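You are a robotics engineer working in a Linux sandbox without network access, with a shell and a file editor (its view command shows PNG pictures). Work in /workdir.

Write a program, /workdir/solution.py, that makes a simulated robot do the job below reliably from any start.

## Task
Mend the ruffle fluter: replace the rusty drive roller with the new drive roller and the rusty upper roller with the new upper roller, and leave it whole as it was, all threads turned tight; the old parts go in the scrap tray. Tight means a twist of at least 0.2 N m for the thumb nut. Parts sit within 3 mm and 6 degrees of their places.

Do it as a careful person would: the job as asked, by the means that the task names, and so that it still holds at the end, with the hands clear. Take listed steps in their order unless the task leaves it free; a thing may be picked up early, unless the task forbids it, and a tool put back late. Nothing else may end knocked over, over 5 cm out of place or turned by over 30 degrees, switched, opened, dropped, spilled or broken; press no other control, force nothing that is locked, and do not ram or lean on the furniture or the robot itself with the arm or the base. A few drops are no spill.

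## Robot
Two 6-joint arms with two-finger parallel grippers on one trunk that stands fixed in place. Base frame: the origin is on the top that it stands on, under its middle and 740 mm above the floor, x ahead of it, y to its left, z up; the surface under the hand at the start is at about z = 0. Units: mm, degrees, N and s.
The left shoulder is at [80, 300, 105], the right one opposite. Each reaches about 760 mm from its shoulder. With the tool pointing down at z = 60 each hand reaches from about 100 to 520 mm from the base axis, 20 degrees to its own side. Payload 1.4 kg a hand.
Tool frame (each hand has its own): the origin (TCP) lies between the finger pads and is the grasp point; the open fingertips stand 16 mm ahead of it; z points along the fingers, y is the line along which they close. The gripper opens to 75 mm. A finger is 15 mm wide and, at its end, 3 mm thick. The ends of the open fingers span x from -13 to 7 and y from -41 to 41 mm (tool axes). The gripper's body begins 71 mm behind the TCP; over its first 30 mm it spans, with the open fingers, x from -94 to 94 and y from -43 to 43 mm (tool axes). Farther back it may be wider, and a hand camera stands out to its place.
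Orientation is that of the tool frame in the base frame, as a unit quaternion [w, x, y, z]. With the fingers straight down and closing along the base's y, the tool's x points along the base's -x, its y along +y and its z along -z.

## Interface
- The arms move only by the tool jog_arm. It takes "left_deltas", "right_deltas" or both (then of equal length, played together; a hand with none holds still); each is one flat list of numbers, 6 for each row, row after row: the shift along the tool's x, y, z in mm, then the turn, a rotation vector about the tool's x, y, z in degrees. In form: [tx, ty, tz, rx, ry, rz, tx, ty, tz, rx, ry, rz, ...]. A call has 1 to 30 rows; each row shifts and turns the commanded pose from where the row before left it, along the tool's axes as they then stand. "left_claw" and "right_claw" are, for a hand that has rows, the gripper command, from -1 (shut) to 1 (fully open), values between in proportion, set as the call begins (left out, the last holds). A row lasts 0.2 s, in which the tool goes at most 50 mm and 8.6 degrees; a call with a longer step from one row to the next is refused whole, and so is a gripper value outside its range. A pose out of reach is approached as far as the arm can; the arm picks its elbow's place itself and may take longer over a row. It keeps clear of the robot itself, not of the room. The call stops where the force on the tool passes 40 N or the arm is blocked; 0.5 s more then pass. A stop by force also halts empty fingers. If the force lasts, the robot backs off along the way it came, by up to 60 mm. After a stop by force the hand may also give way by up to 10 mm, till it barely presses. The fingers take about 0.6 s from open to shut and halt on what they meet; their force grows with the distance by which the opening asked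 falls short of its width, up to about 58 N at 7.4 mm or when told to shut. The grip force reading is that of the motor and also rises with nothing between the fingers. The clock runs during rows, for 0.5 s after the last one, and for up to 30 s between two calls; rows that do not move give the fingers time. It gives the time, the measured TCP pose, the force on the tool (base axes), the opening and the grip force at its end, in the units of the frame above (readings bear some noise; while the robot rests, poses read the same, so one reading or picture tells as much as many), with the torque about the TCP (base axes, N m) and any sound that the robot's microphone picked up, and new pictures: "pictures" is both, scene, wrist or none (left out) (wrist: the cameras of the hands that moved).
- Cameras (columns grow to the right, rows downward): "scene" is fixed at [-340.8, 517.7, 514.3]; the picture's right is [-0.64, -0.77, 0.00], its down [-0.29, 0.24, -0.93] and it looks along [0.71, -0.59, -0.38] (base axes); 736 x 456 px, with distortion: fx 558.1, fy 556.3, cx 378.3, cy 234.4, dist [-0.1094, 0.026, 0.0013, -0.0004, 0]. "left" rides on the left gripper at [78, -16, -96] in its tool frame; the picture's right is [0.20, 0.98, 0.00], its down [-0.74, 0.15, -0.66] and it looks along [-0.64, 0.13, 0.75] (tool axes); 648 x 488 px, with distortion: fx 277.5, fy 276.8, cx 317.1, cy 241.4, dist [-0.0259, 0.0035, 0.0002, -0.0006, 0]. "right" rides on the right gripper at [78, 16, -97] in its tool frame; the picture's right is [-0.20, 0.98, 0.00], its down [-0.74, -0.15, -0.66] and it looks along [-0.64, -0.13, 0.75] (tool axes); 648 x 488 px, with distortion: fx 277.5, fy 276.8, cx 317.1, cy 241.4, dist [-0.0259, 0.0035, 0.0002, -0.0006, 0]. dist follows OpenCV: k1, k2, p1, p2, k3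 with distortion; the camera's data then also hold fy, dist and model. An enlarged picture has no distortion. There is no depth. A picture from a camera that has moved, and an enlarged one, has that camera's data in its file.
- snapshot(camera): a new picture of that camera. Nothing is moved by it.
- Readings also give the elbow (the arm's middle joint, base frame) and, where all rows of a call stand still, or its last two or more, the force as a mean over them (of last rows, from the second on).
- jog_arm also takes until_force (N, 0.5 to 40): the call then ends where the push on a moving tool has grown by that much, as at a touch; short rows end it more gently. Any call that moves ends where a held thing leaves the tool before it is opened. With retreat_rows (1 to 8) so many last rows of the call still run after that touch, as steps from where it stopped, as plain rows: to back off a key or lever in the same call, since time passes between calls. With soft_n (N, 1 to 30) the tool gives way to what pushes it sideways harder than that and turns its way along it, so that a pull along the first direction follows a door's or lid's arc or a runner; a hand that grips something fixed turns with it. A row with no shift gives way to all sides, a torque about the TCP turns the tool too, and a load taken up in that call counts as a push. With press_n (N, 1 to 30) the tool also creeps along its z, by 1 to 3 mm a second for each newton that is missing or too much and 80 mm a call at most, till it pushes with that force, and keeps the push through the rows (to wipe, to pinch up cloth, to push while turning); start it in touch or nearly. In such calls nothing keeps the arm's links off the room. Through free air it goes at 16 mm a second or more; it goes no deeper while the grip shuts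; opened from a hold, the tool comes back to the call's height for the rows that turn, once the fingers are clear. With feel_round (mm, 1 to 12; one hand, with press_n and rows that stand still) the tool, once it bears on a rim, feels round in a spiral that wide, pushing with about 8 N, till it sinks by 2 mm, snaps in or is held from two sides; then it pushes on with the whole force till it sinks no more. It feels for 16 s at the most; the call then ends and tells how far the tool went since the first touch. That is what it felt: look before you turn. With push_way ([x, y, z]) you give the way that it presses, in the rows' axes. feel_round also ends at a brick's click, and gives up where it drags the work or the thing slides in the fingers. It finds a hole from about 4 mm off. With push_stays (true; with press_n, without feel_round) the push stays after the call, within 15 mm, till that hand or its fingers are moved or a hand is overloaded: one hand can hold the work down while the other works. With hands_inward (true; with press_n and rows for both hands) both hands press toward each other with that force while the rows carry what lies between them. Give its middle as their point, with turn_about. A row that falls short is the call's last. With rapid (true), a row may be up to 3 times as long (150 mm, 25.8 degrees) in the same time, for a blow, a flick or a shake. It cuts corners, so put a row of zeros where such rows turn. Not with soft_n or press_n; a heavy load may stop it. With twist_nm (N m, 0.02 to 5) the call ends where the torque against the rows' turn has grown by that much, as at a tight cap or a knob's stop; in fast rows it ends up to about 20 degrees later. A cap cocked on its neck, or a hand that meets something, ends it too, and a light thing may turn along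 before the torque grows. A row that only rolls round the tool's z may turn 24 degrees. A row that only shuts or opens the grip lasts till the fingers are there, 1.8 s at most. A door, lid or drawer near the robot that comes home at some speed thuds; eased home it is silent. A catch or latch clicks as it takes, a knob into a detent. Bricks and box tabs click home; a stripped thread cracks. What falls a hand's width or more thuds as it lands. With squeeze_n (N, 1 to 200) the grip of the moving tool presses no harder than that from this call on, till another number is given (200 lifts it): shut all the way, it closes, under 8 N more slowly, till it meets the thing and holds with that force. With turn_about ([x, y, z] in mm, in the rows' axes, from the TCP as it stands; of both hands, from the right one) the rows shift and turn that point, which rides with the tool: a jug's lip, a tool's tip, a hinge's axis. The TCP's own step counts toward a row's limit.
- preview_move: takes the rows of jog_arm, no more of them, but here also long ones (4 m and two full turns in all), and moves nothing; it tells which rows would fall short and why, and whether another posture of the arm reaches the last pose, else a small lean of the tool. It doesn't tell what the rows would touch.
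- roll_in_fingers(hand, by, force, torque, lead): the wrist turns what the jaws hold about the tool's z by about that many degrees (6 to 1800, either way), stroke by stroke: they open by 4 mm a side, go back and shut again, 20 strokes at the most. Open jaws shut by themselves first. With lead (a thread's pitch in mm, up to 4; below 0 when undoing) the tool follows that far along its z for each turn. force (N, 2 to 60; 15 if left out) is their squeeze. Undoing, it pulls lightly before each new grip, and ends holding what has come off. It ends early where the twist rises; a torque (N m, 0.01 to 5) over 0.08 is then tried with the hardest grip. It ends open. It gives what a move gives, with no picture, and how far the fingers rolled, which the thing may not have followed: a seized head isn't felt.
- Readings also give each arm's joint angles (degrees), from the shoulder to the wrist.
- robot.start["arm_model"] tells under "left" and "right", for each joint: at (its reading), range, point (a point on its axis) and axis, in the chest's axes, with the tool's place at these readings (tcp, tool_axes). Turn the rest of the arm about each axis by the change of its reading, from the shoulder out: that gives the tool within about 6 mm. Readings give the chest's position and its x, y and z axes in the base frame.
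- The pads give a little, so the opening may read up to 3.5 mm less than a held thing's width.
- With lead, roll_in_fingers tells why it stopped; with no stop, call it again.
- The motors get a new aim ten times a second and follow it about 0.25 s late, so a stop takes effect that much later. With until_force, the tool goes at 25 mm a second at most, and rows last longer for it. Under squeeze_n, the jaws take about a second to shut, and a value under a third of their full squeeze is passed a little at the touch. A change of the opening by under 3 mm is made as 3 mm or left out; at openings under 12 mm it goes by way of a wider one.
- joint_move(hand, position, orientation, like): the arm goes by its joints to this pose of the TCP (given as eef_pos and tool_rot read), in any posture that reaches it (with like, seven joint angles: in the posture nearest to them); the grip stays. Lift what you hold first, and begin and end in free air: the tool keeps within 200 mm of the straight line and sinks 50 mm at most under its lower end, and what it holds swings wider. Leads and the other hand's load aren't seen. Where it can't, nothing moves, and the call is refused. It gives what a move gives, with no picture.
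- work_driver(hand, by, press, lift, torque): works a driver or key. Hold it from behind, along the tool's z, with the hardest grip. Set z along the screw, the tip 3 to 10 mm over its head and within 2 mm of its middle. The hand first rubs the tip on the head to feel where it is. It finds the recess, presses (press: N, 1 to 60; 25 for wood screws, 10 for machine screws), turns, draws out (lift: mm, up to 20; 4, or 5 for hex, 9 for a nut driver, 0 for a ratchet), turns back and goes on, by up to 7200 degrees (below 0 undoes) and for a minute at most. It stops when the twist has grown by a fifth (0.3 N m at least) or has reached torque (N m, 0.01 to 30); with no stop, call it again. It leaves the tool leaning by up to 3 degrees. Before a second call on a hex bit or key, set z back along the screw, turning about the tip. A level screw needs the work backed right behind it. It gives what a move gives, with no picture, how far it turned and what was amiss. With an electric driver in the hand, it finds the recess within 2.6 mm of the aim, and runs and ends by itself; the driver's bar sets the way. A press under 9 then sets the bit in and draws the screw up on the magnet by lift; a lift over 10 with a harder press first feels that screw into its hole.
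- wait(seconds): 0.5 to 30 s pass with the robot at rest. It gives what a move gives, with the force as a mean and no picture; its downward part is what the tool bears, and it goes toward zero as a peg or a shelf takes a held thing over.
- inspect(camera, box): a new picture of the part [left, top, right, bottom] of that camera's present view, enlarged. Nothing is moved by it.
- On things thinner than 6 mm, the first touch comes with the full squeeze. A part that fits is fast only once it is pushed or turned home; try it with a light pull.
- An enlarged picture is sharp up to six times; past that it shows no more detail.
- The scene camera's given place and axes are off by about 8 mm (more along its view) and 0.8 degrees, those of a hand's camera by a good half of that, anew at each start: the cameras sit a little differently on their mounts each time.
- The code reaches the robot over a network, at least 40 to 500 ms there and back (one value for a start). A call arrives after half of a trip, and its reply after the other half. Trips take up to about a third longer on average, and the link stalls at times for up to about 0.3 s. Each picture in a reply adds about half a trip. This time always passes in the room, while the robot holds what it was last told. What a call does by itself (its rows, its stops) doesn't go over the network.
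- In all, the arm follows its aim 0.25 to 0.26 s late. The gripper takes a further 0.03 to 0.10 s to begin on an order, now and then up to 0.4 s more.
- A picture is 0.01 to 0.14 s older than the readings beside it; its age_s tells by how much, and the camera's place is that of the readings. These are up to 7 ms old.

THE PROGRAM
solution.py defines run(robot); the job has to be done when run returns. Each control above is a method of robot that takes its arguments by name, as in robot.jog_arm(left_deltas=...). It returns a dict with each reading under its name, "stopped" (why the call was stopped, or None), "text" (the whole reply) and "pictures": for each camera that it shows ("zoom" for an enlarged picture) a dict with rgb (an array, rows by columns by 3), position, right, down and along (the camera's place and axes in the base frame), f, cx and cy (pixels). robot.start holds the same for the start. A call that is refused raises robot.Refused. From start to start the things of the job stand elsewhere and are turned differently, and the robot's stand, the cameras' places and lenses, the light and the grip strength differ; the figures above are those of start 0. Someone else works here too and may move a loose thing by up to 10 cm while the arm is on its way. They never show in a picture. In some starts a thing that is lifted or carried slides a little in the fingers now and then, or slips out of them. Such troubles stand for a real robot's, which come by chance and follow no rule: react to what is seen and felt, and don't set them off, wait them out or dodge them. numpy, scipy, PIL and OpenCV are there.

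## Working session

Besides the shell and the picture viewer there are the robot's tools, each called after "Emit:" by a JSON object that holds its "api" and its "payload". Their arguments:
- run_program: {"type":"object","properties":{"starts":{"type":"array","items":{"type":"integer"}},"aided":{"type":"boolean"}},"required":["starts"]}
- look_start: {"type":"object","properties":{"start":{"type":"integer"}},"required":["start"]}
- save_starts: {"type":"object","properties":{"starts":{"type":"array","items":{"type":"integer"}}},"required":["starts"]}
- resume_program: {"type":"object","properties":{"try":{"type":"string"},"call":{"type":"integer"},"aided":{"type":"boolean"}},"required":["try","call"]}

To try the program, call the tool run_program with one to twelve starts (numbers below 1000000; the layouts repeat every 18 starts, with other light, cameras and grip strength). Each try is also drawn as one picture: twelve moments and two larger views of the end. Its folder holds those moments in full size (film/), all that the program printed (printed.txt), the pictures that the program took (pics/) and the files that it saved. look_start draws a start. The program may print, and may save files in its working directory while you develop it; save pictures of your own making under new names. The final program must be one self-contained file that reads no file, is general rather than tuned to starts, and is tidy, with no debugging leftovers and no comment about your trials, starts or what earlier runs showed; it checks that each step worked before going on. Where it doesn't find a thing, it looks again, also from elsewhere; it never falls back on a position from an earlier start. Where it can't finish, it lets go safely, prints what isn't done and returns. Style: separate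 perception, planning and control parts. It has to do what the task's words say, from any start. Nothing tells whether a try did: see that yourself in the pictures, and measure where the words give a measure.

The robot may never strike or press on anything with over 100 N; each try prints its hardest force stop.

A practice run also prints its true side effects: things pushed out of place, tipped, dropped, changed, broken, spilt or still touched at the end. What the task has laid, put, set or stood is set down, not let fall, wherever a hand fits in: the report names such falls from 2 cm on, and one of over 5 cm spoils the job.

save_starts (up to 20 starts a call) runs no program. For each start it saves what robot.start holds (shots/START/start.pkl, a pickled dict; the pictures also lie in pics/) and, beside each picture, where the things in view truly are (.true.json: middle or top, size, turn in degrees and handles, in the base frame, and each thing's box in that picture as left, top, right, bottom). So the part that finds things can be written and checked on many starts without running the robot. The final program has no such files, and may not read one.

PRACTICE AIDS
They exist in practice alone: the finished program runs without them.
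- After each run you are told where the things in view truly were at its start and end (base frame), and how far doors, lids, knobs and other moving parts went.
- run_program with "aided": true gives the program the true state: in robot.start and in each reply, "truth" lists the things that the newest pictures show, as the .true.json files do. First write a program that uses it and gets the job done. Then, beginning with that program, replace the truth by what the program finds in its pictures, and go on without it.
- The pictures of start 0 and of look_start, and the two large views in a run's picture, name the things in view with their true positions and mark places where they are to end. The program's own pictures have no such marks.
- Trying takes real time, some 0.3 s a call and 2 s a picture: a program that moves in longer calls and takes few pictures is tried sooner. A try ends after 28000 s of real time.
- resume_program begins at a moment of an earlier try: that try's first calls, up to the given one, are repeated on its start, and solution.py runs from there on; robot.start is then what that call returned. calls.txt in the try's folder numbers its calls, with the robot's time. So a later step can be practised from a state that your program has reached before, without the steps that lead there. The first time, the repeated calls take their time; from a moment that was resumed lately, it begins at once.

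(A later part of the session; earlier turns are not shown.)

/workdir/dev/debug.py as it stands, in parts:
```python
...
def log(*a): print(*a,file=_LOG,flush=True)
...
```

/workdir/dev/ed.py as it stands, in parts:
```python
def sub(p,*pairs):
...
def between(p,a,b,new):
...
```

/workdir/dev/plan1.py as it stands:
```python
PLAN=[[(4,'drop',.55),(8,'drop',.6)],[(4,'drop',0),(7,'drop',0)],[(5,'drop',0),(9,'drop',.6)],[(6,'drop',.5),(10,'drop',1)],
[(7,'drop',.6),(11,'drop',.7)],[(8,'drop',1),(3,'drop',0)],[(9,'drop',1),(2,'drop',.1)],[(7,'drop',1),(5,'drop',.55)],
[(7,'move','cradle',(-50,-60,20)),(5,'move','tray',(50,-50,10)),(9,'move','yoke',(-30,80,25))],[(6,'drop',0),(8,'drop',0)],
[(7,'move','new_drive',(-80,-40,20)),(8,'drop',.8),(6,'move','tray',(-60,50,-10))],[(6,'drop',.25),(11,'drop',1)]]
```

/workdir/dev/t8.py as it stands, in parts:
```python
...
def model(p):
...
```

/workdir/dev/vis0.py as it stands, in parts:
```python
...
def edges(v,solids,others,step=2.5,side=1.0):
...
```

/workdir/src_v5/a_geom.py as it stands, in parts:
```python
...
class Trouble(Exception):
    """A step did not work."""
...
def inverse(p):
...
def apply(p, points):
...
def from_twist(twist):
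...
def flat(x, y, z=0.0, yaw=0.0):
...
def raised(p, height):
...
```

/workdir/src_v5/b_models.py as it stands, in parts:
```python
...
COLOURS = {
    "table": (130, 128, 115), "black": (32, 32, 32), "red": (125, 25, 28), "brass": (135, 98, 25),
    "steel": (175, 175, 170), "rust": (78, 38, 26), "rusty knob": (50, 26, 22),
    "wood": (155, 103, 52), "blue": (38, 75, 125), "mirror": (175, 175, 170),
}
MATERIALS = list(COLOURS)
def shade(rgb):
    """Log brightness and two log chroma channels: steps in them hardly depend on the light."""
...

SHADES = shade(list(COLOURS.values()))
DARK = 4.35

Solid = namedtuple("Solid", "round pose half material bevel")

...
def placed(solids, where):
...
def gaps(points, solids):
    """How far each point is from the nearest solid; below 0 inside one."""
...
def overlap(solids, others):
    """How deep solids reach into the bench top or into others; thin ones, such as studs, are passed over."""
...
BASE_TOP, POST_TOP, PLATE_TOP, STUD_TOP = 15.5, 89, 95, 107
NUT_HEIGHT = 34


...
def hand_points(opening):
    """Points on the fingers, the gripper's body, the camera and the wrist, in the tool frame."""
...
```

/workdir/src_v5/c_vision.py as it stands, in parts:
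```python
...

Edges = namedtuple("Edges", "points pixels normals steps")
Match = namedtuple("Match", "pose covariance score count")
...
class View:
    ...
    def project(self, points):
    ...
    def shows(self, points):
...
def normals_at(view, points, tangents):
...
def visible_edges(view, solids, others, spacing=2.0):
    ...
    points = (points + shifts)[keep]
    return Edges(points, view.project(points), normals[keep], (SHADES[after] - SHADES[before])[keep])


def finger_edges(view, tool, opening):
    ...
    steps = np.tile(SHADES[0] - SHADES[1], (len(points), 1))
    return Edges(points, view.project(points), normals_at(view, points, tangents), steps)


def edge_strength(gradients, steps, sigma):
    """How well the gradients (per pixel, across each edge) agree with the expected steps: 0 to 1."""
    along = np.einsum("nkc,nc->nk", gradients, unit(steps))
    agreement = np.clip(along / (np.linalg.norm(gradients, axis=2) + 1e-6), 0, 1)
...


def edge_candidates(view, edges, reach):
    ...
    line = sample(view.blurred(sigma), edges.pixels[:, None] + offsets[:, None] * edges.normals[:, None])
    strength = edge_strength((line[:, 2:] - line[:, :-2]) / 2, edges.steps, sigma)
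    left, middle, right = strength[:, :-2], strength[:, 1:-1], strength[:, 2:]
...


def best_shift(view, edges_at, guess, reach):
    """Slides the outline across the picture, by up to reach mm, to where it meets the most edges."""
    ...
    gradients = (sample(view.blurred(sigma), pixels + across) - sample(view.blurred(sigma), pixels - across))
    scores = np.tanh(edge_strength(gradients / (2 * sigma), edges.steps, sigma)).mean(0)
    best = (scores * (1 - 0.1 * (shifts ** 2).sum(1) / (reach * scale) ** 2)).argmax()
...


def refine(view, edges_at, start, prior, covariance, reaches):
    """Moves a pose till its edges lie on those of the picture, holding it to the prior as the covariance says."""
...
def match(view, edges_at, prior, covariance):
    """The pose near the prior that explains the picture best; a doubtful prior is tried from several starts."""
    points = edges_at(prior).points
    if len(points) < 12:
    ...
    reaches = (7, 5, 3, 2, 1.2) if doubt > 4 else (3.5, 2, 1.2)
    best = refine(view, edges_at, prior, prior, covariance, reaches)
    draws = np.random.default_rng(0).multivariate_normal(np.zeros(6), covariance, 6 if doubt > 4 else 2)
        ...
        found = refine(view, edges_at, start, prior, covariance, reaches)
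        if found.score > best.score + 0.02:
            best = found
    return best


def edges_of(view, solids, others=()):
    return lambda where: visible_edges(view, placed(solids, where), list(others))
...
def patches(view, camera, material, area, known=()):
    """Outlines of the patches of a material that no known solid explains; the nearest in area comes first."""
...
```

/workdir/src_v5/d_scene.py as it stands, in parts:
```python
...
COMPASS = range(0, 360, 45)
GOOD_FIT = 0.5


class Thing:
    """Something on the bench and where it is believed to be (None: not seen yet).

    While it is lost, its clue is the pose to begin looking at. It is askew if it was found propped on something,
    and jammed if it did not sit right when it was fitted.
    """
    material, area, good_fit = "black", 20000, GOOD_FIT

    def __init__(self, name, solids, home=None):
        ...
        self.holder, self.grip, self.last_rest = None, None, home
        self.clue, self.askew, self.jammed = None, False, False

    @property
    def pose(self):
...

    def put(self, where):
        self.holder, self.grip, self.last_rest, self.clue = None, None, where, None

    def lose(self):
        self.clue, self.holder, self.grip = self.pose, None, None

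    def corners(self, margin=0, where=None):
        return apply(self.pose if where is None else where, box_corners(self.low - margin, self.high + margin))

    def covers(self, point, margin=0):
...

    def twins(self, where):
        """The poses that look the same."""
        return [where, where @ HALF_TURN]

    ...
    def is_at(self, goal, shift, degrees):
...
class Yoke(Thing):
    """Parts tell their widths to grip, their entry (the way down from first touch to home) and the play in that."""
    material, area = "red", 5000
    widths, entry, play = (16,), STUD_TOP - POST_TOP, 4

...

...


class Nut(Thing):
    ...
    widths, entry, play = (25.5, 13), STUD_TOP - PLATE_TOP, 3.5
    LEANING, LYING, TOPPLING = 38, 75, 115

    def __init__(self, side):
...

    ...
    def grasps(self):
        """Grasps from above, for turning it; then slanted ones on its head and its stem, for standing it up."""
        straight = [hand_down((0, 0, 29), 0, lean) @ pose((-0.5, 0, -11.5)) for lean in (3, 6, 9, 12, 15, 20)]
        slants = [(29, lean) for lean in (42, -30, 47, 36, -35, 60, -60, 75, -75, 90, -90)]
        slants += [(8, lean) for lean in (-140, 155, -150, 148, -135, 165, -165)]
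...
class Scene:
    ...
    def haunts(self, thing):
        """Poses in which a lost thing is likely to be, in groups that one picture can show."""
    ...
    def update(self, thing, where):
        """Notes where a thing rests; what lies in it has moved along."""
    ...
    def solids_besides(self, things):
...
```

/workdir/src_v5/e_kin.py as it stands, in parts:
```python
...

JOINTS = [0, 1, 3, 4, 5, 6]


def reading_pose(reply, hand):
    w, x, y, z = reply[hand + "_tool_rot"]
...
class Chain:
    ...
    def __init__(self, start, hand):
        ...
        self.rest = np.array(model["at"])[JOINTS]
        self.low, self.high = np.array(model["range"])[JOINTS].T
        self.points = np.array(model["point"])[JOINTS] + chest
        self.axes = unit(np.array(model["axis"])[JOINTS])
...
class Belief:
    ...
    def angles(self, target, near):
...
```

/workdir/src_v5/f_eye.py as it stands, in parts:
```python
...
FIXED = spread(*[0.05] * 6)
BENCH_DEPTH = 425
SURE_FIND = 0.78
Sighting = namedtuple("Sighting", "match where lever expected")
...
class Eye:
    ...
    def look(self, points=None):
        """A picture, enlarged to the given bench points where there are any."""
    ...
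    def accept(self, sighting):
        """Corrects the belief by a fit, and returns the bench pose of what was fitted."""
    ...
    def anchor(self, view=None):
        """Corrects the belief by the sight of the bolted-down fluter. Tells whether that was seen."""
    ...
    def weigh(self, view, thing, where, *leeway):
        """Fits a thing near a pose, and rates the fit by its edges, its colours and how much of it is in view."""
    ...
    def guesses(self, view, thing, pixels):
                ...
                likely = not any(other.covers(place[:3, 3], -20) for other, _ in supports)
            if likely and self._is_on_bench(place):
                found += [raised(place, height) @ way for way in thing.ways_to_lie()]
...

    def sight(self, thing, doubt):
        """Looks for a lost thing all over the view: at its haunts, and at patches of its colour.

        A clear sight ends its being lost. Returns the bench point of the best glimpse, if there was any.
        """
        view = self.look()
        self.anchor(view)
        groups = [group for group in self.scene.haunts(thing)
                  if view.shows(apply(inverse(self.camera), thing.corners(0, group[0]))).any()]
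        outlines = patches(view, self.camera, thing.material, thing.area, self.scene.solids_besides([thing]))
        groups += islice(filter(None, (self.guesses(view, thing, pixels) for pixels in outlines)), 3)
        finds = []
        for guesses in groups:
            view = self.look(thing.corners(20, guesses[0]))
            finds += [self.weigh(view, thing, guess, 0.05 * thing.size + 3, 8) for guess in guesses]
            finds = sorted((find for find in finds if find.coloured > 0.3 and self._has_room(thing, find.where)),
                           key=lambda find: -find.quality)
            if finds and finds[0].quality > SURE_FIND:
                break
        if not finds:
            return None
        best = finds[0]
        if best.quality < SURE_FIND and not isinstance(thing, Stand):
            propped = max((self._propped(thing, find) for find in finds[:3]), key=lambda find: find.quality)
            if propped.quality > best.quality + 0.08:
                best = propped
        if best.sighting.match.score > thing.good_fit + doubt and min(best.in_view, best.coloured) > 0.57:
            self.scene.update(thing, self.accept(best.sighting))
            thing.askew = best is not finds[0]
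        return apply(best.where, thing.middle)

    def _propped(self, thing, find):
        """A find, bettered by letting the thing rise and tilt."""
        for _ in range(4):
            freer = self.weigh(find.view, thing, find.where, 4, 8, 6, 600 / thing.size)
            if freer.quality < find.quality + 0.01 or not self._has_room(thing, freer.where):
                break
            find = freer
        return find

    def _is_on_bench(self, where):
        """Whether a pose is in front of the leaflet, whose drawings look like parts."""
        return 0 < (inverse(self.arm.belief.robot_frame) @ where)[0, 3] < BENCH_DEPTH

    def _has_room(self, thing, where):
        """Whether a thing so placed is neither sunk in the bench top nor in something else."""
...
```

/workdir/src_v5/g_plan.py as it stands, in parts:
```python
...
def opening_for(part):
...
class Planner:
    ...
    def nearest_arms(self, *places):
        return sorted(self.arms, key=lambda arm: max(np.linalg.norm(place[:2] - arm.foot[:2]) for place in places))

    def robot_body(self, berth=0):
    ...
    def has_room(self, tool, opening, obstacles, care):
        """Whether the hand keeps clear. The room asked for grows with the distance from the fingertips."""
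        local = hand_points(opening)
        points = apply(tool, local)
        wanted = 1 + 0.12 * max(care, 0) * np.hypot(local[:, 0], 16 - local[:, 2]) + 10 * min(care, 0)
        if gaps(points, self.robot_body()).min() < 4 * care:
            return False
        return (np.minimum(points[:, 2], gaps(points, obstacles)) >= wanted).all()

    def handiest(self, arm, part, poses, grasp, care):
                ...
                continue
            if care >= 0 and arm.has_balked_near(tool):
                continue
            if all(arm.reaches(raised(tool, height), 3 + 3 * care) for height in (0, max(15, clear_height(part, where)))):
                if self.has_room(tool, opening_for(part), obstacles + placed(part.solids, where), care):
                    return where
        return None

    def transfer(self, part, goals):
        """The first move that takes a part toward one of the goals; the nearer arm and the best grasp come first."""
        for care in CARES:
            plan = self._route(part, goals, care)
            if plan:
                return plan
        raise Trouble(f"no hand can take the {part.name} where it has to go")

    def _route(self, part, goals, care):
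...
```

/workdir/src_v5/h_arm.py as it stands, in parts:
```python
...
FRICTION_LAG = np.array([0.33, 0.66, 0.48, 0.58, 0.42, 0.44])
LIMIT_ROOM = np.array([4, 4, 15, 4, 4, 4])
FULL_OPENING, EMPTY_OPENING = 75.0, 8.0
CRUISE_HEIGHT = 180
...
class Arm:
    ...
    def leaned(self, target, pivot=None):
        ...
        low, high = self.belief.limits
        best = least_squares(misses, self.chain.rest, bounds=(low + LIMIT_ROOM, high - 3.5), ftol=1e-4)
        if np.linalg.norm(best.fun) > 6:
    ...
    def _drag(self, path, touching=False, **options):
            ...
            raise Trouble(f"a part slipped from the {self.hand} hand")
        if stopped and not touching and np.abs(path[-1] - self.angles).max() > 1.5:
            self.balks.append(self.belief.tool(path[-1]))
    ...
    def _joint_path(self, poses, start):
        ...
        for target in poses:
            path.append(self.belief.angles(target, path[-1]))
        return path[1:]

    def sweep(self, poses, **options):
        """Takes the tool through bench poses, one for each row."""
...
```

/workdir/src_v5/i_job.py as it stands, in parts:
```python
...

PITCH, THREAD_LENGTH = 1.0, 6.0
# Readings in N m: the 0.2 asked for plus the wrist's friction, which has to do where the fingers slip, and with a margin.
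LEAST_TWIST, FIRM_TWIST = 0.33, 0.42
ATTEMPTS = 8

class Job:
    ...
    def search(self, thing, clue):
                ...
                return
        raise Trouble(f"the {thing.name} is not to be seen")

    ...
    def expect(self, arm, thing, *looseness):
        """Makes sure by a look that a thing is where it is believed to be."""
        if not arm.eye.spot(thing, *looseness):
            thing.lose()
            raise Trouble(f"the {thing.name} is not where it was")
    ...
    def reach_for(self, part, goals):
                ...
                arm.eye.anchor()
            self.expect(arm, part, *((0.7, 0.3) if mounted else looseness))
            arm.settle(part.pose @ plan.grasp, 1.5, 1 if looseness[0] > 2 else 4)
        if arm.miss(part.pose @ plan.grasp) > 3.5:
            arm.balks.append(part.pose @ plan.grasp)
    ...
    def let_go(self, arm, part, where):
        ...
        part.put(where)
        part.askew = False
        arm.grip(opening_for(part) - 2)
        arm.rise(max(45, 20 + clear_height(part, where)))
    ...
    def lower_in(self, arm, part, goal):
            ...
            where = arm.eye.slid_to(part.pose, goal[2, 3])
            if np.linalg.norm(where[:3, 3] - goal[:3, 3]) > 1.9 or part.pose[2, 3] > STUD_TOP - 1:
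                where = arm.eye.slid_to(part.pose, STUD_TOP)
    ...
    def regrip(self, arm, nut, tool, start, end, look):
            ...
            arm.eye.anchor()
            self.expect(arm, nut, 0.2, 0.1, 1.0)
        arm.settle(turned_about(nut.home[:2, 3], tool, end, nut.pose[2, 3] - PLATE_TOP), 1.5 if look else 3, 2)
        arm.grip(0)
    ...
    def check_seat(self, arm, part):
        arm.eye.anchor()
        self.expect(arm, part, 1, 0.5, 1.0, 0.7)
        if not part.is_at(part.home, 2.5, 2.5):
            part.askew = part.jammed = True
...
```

```bash
cd /workdir/dev && cat > e40.py <<'E'
from ed import *
sub('b_models.py',('''SHADES = shade(list(COLOURS.values()))
''','''SHADES = shade(list(COLOURS.values()))
# How far a material's brightness can be relied on: brass ranges from shadow to glare.
STEADINESS = np.array([0.3 if name == "brass" else 1 for name in MATERIALS])
'''))
sub('c_vision.py',('"points pixels normals steps")','"points pixels normals steps steadiness")'),
('''    return Edges(points, view.project(points), normals[keep], (SHADES[after] - SHADES[before])[keep])
''','''    return Edges(points, view.project(points), normals[keep], (SHADES[after] - SHADES[before])[keep],
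                 np.minimum(STEADINESS[before], STEADINESS[after])[keep])
'''),
('normals_at(view, points, tangents), steps)','normals_at(view, points, tangents), steps, np.ones(len(points)))'),
('''def edge_strength(gradients, steps, sigma):
    """How well the gradients (per pixel, across each edge) agree with the expected steps: 0 to 1."""
''','''def edge_strength(gradients, edges, sigma):
    """How well the gradients (per pixel, across each edge) agree with the expected steps: 0 to 1."""
    weights = np.c_[edges.steadiness, np.ones((len(edges.steps), 2))]
    gradients, steps = gradients * weights[:, None], edges.steps * weights
'''),
('/ 2, edges.steps, sigma)','/ 2, edges, sigma)'),('(2 * sigma), edges.steps, sigma)','(2 * sigma), edges, sigma)'),
('''        if found.score > best.score + 0.02:
''','''        found = found._replace(score=found.score * min(1, found.count / (0.7 * len(points))))
        if found.score > best.score + 0.02:
'''),
('''    """The pose near the prior that explains the picture best; a doubtful prior is tried from several starts."""
''','''    """The pose near the prior that explains the picture best.

    A doubtful prior is tried from several starts. A pose earns nothing by having its edges out of sight.
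    """
'''))
between('c_vision.py','    best = refine(view, edges_at, prior, prior','    return best\n\n\ndef edges_of','''
    def fit_from(start):
        found = refine(view, edges_at, start, prior, covariance, reaches)
        return found._replace(score=found.score * min(1, found.count / (0.7 * len(points))))

    best = fit_from(prior)
    draws = np.random.default_rng(0).multivariate_normal(np.zeros(6), covariance, 6 if doubt > 4 else 2)
    for draw in [np.zeros(6), *draws]:
        if best.score > 0.88:
            break
        found = fit_from(best_shift(view, edges_at, prior @ from_twist(draw), min(45, 2 + 3 * doubt))[0])
        if found.score > best.score + 0.02:
            best = found
''')
sub('d_scene.py',('''    While it is lost, its clue is the pose to begin looking at. It is askew if it was found propped on something,
    and jammed if it did not sit right when it was fitted.
    """
    material, area, good_fit = "black", 20000, GOOD_FIT
''','''    While it is lost, its clue is the pose to begin looking at, and its depth is how far from the robot it is
    looked for. It has stayed if it was then found where it had been, is askew if it was found propped on
    something, and jammed if it did not sit right when it was fitted.
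    """
    material, area, good_fit = "black", 20000, GOOD_FIT
    leeway_at_home = (0.7, 0.3)
'''),
('''        self.clue, self.askew, self.jammed = None, False, False
''','''        self.clue, self.depth = None, LEAFLET_DEPTH
        self.stayed = self.askew = self.jammed = False
'''),
('GOOD_FIT = 0.5\n','GOOD_FIT = 0.5\n# From about here on stands the leaflet, whose drawings look like parts.\nLEAFLET_DEPTH = 425\n'),
('''    LEANING, LYING, TOPPLING = 38, 75, 115
''','''    leeway_at_home = (0.3, 0.1, 2.0)
    LEANING, LYING, TOPPLING = 38, 75, 115
'''),
('''    def twins(self, where):
        return [where @ flat(0, 0, 0, yaw) for yaw in range(0, 360, 15)]
''','''    def put(self, where):
        """On its stud, only its height is open to question."""
        super().put(where)
        if self.is_at(self.home, THREAD_LENGTH + 2, 5) and np.linalg.norm((where - self.home)[:2, 3]) < 4:
            self.last_rest = pose((*self.home[:2, 3], where[2, 3]), where[:3, :3])

    def twins(self, where):
        return [where @ flat(0, 0, 0, yaw) for yaw in range(0, 360, 15)]
'''),
('75, -75, 90, -90)]','75, -75, 90, -90, 105, -105, 120, -120)]'),
('''        """Grasps from above, for turning it; then slanted ones on its head and its stem, for standing it up."""''',
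'''        """Grasps from above, for turning it; then slanted ones on its head and its stem, for when it has toppled."""'''),
('''    """Parts tell their widths to grip, their entry (the way down from first touch to home) and the play in that."""
    material, area = "red", 5000''','''    material, area = "red", 5000'''),
('''    something, and jammed if it did not sit right when it was fitted.
''','''    something, and jammed if it did not sit right when it was fitted.

    Parts also tell their widths to grip, their entry (the way down from first touch to home) and the play in that.
'''))
sub('b_models.py',('NUT_HEIGHT = 34\n','NUT_HEIGHT, PITCH, THREAD_LENGTH = 34, 1.0, 6.0\n'))
sub('e_kin.py',('JOINTS = [0, 1, 3, 4, 5, 6]\n','''JOINTS = [0, 1, 3, 4, 5, 6]
# The elbow is neither stretched nor folded all the way, and the shoulder does not swing the arm into the mast.
ELBOW_RANGE, INWARD_SWING = (25, 155), 88
'''),
('''        self.points = np.array(model["point"])''','''        self.low[2], self.high[2] = ELBOW_RANGE
        self.low[0], self.high[0] = (-INWARD_SWING, 120) if hand == "left" else (-120, INWARD_SWING)
        self.points = np.array(model["point"])'''),
('np.array(model["range"])[JOINTS].T','np.array(model["range"], float)[JOINTS].T'))
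sub('f_eye.py',('BENCH_DEPTH = 425\n',''),
('if likely and self._is_on_bench(place):','if likely and 0 < (inverse(self.arm.belief.robot_frame) @ place)[0, 3] < thing.depth:'),
('''    def _is_on_bench(self, where):
        """Whether a pose is in front of the leaflet, whose drawings look like parts."""
        return 0 < (inverse(self.arm.belief.robot_frame) @ where)[0, 3] < BENCH_DEPTH

''',''))
between('f_eye.py','    def sight(self','@@' and None,'''    def sight(self, thing, doubt):
        """Looks for a lost thing all over the view: at its haunts, and at patches of its colour.

        A clear sight ends its being lost. Returns the bench point of the best glimpse, if there was any.
        """
        view = self.look()
        self.anchor(view)
        groups = [group for group in self.scene.haunts(thing)
                  if view.shows(apply(inverse(self.camera), thing.corners(0, group[0]))).any()]
        outlines = patches(view, self.camera, thing.material, thing.area, self.scene.solids_besides([thing]))
        groups += islice(filter(None, (self.guesses(view, thing, pixels) for pixels in outlines)), 3)
        best, level = self._best_find(thing, groups)
        if best is None:
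            return None
        if best.sighting.match.score > thing.good_fit + doubt and min(best.in_view, best.coloured) > 0.57:
            where = self.accept(best.sighting)
            thing.stayed = thing.pose is not None and thing.is_at(where, 5, 8)
            thing.askew = not level
            self.scene.update(thing, where)
        return apply(best.where, thing.middle)

    def _best_find(self, thing, groups):
        """The best fit to groups of guesses, if any is plausible, and whether it has the thing lying level."""
        finds, best = [], None
        for guesses in groups:
            view = self.look(thing.corners(20, guesses[0]))
            finds += [self.weigh(view, thing, guess, 0.05 * thing.size + 3, 8) for guess in guesses]
            finds = sorted((find for find in finds if find.coloured > 0.3), key=lambda find: -find.quality)
            best = next((find for find in finds if self._has_room(thing, find.where)), None)
            if best and best.quality > SURE_FIND:
                return best, True
        if not isinstance(thing, Stand):
            propped = [self._propped(thing, find) for find in finds[:3]]
            for find in sorted(propped, key=lambda find: -find.quality):
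                if self._has_room(thing, find.where) and find.quality > (best.quality + 0.08 if best else 0):
                    return find, False
        return best, True

    def _propped(self, thing, find):
        """A find, bettered by letting the thing rise and tilt."""
        for _ in range(4):
            freer = self.weigh(find.view, thing, find.where, 4, 8, 6, 600 / thing.size)
            sinks = self._has_room(thing, find.where) and not self._has_room(thing, freer.where)
            if sinks or freer.quality < find.quality + 0.01:
                break
            find = freer
        return find

    def _has_room(self, thing, where):
        """Whether a thing so placed is neither sunk in the bench top nor in anything that it could not push aside."""
        lesser = [other for other in self.scene.things if other is thing or other.size < thing.size / 3]
        others = [] if isinstance(thing, Stand) else self.scene.solids_besides(lesser)
        return overlap(placed(thing.solids, where), others) < 5.5
''')
sub('g_plan.py',('key=lambda arm: max(np.linalg.norm(place[:2] - arm.foot[:2]) for place in places))','key=lambda arm: sum(np.square(place[:2] - arm.foot[:2]).sum() for place in places))'),
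('''        """Whether the hand keeps clear. The room asked for grows with the distance from the fingertips."""
        local = hand_points(opening)
        points = apply(tool, local)
        wanted = 1 + 0.12 * max(care, 0) * np.hypot(local[:, 0], 16 - local[:, 2]) + 10 * min(care, 0)
        if gaps(points, self.robot_body()).min() < 4 * care:
            return False
        return (np.minimum(points[:, 2], gaps(points, obstacles)) >= wanted).all()
''','''        """Whether the hand keeps clear as it comes down to a pose; more room is asked for far from the fingertips."""
        local = hand_points(opening)
        wanted = 1 + 0.12 * max(care, 0) * np.hypot(local[:, 0], 16 - local[:, 2]) + 10 * min(care, 0)
        for height in (0, 15, 30, 50):
            points = apply(raised(tool, height), local)
            if gaps(points, self.robot_body()).min() < 4 * care:
                return False
            if (np.minimum(points[:, 2], gaps(points, obstacles)) < wanted).any():
                return False
        return True
'''),
('if care >= 0 and arm.has_balked_near(tool):','if arm.has_balked_near(tool):'),
('''                if self.has_room(tool, opening_for(part), obstacles + placed(part.solids, where), care):
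''','''                own = [] if part.holder else placed(part.solids, where)
                if self.has_room(tool, opening_for(part), obstacles + own, care):
'''),
('''                return plan
        raise Trouble(f"no hand''','''                return plan
        self.forget_balks()
        raise Trouble(f"no hand'''),
('''                    return where
        return None

    # ---- places''','''                    return where
        self.forget_balks()
        return None

    def forget_balks(self):
        """When nothing else is left, what failed once is worth another try."""
        for arm in self.arms:
            arm.balks.clear()

    # ---- places'''))
sub('h_arm.py',('LIMIT_ROOM = np.array([4, 4, 15, 4, 4, 4])\n',''),('bounds=(low + LIMIT_ROOM, high - 3.5)','bounds=(low + 4, high - 3.5)'),
('''        if stopped and not touching and np.abs(path[-1] - self.angles).max() > 1.5:''','''        if not touching and np.abs(path[-1] - self.angles).max() > (1.5 if stopped else 3):'''),
('''            path.append(self.belief.angles(target, path[-1]))
''','''            path.append(self.belief.angles(target, path[-1]))
            if np.abs(path[-1] - path[-2]).max() > 35:
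                raise Trouble(f"a move leads out of the {self.hand} arm's reach")
'''))
sub('i_job.py',('PITCH, THREAD_LENGTH = 1.0, 6.0\n',''),('ATTEMPTS = 8','ATTEMPTS = 12'),
('''        raise Trouble(f"the {thing.name} is not to be seen")''','''        thing.depth = LEAFLET_DEPTH + 100
        raise Trouble(f"the {thing.name} is not to be seen")'''),
('''        """Makes sure by a look that a thing is where it is believed to be."""
        if not arm.eye.spot(thing, *looseness):
''','''        """Makes sure by a look that a thing is where it is believed to be, unless a search has just shown that."""
        if not arm.eye.spot(thing, *looseness) and not thing.stayed:
'''),
('*((0.7, 0.3) if mounted else looseness))','*(part.leeway_at_home if mounted else looseness))'),
('''        if arm.miss(part.pose @ plan.grasp) > 3.5:''','''        part.stayed = False
        if arm.miss(part.pose @ plan.grasp) > 3.5:'''),
('part.pose[2, 3] > STUD_TOP - 1:','part.pose[2, 3] > goal[2, 3] + 2.8:'),
('''            self.expect(arm, nut, 0.2, 0.1, 1.0)
''','''            arm.eye.spot(nut, 0.2, 0.1, 1.0)
'''),
('''        part.askew = False
''','''        part.stayed = part.askew = False
'''))
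E
python3 e40.py && cat t11.py | head -40 && time python3 t11.py | cut -c1-200
```

```text
from lib import *
import time,json
class R: start=pickle.load(open('/workdir/shots/0/start.pkl','rb'))
def layout(s):
    T={}
    for f in glob.glob(f'/workdir/shots/{s}/**/*.true.json',recursive=True):
        for t in (lambda d:d if isinstance(d,list) else d['things'])(json.load(open(f))):
            if 'centre' in t:T[t['name']]=t
    o=np.array(T['fluter yoke']['centre'])*(1,1,0);J=Job(R);S=J.scene
    for A in J.arms: A.belief=Belief(A.chain,flat(*o))
    c=T['roller cradle'];S.cradle.put(flat(*(c['centre']-o)[:2],0,c['yaw']+90));S.tray.put(flat(0,-290))
    S.new_drive.put(S.cradle.pose@flat(-40,0,35));S.new_upper.put(S.cradle.pose@flat(40,0,35))
    return J,S,o
if __name__=='__main__':
  for s in range(18):
    J,S,o=layout(s);P=J.planner;out=[];t=time.time();park=P.parking_places()
    def do(th,g):
        for lee in CARES:
            p=P._route(th,g,lee)
            if p: break
        else: out.append('FAIL');th.put(g[0]);return
        th.put(p.goal);out.append(f"{p.arm.hand[0]}{angle_between(p.grasp[:3,2],-np.eye(3)[2]):.0f}"+(f'L{lee}' if lee!=1 else '')+('' if p.final else 'VIA')+(str((g[0][:2,3]+o[:2]).astype(int).tolist()) if g[0][2,3]==0 else ''))
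    for th in(*S.nuts,S.yoke): do(th,[park[th]])
    for th in(S.rusty_upper,S.rusty_drive): do(th,P.tray_places(th))
    for th in(S.new_drive,S.new_upper,S.yoke,*S.nuts): do(th,[th.home])
    print(s,o[:2],*out,round(time.time()-t,1))
0 [ 310. -100.] l12[120, 140] r3[210, -190] r5[190, -50] r10 r10 l18 l18 r5 l12 r3 1.2
1 [310. -50.] l6[190, 110] r6[190, -170] r5[190, -30] r10 r10 l10 l10 r5 l6 r6 0.9
2 [ 310. -100.] l12[190, 90] r3[210, -190] r5[190, -50] r10 r10 l18 l18 r5 l12 r3 1.2
3 [310. -50.] l6[120, 120] r6[190, -170] r5[190, -30] r10 r10 l10 l10 r5 l6 r6 0.9
4 [310.  50.] l3[200, 170] r9[150, -120] l5[190, 20] r10 r10 l10 l10 l5 l3 r9 0.8
5 [260. -50.] l6[140, 120] r3[160, -150] r5[160, -20] r10 r10 l10 l10 r5 l6 r3 0.8
6 [310.   0.] l6[190, 140] r6[150, -140] l10[190, 0] r10 r10 l10 l10 l10 l6 r6 0.9
7 [260.   0.] l3[160, 140] r3[120, -130] l5[160, 0] r10 r10 l10 l10 l5 l3 r3 0.5
8 [310.   0.] l6[190, 140] r6[150, -140] l10[190, 0] r10 r10 l10 l10 l10 l6 r6 0.9
9 [310.   0.] l6[140, 130] r6[160, -150] r10[190, -20] r10 r10 l10 l10 r10 l6 r6 0.9
10 [260.  50.] l3[160, 150] r6[110, -120] l5[160, 20] r10 r10 l10 l10 l5 l3 r6 0.8
11 [310.   0.] l6[190, 140] r6[150, -140] l10[190, 0] r10 r10 l10 l10 l10 l6 r6 0.9
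12 [260.  50.] l3[160, 150] r6[110, -120] l5[160, 20] r10 r10 l10 l10 l5 l3 r6 0.8
13 [310.   0.] l6[190, 140] r6[150, -140] l10[190, 0] r10 r10 l10 l10 l10 l6 r6 0.9
14 [310.   0.] l6[160, 130] r6[150, -140] l10[190, 0] r10 r10 l10 l10 l10 l6 r6 0.9
15 [310.  50.] l3[190, 160] r9[150, -120] l5[190, 20] r10 r10 l10 l10 l5 l3 r9 0.8
16 [ 260. -100.] l9[150, 90] r3[90, -130] r5[160, -50] r10 r10 l10 l10 r5 l9 r3 0.8
17 [310.   0.] l6[190, 140] r6[150, -140] l10[190, 0] r10 r10 l10 l10 l10 l6 r6 0.9
real	0m17.034s
user	0m17.153s
sys	0m0.056s
```

```bash
cd /workdir/dev && python3 - <<'E'
from ed import *
sub('i_job.py',('''        self.expect(arm, part, 1, 0.5, 1.0, 0.7)
''','''        if not arm.eye.spot(part, 1, 0.5, 1.0, 0.7):
            self.search(part, part.pose)
'''))
E
cat >> job.py <<'E'
_drag0=Arm._drag
def _drag(self,path,touching=False,**k):
    try: return _drag0(self,path,touching,**k)
    finally:
        r=np.abs(path[-1]-self.angles).max()
        if not touching and r>1.2: log(f'  RESID {r:.1f} n{len(path)}',(path[-1]-self.angles).round(1))
Arm._drag=_drag
E
cd ..; cat dev/plan1.py dev/x7.py > dev/x8.py; rm -rf dev/claims; mkdir dev/claims; EXP=x8.py dev/mk.sh -; grep -h FAULTS runs/028_start*/log.txt | wc -l
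```

```text
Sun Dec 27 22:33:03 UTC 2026
12
```

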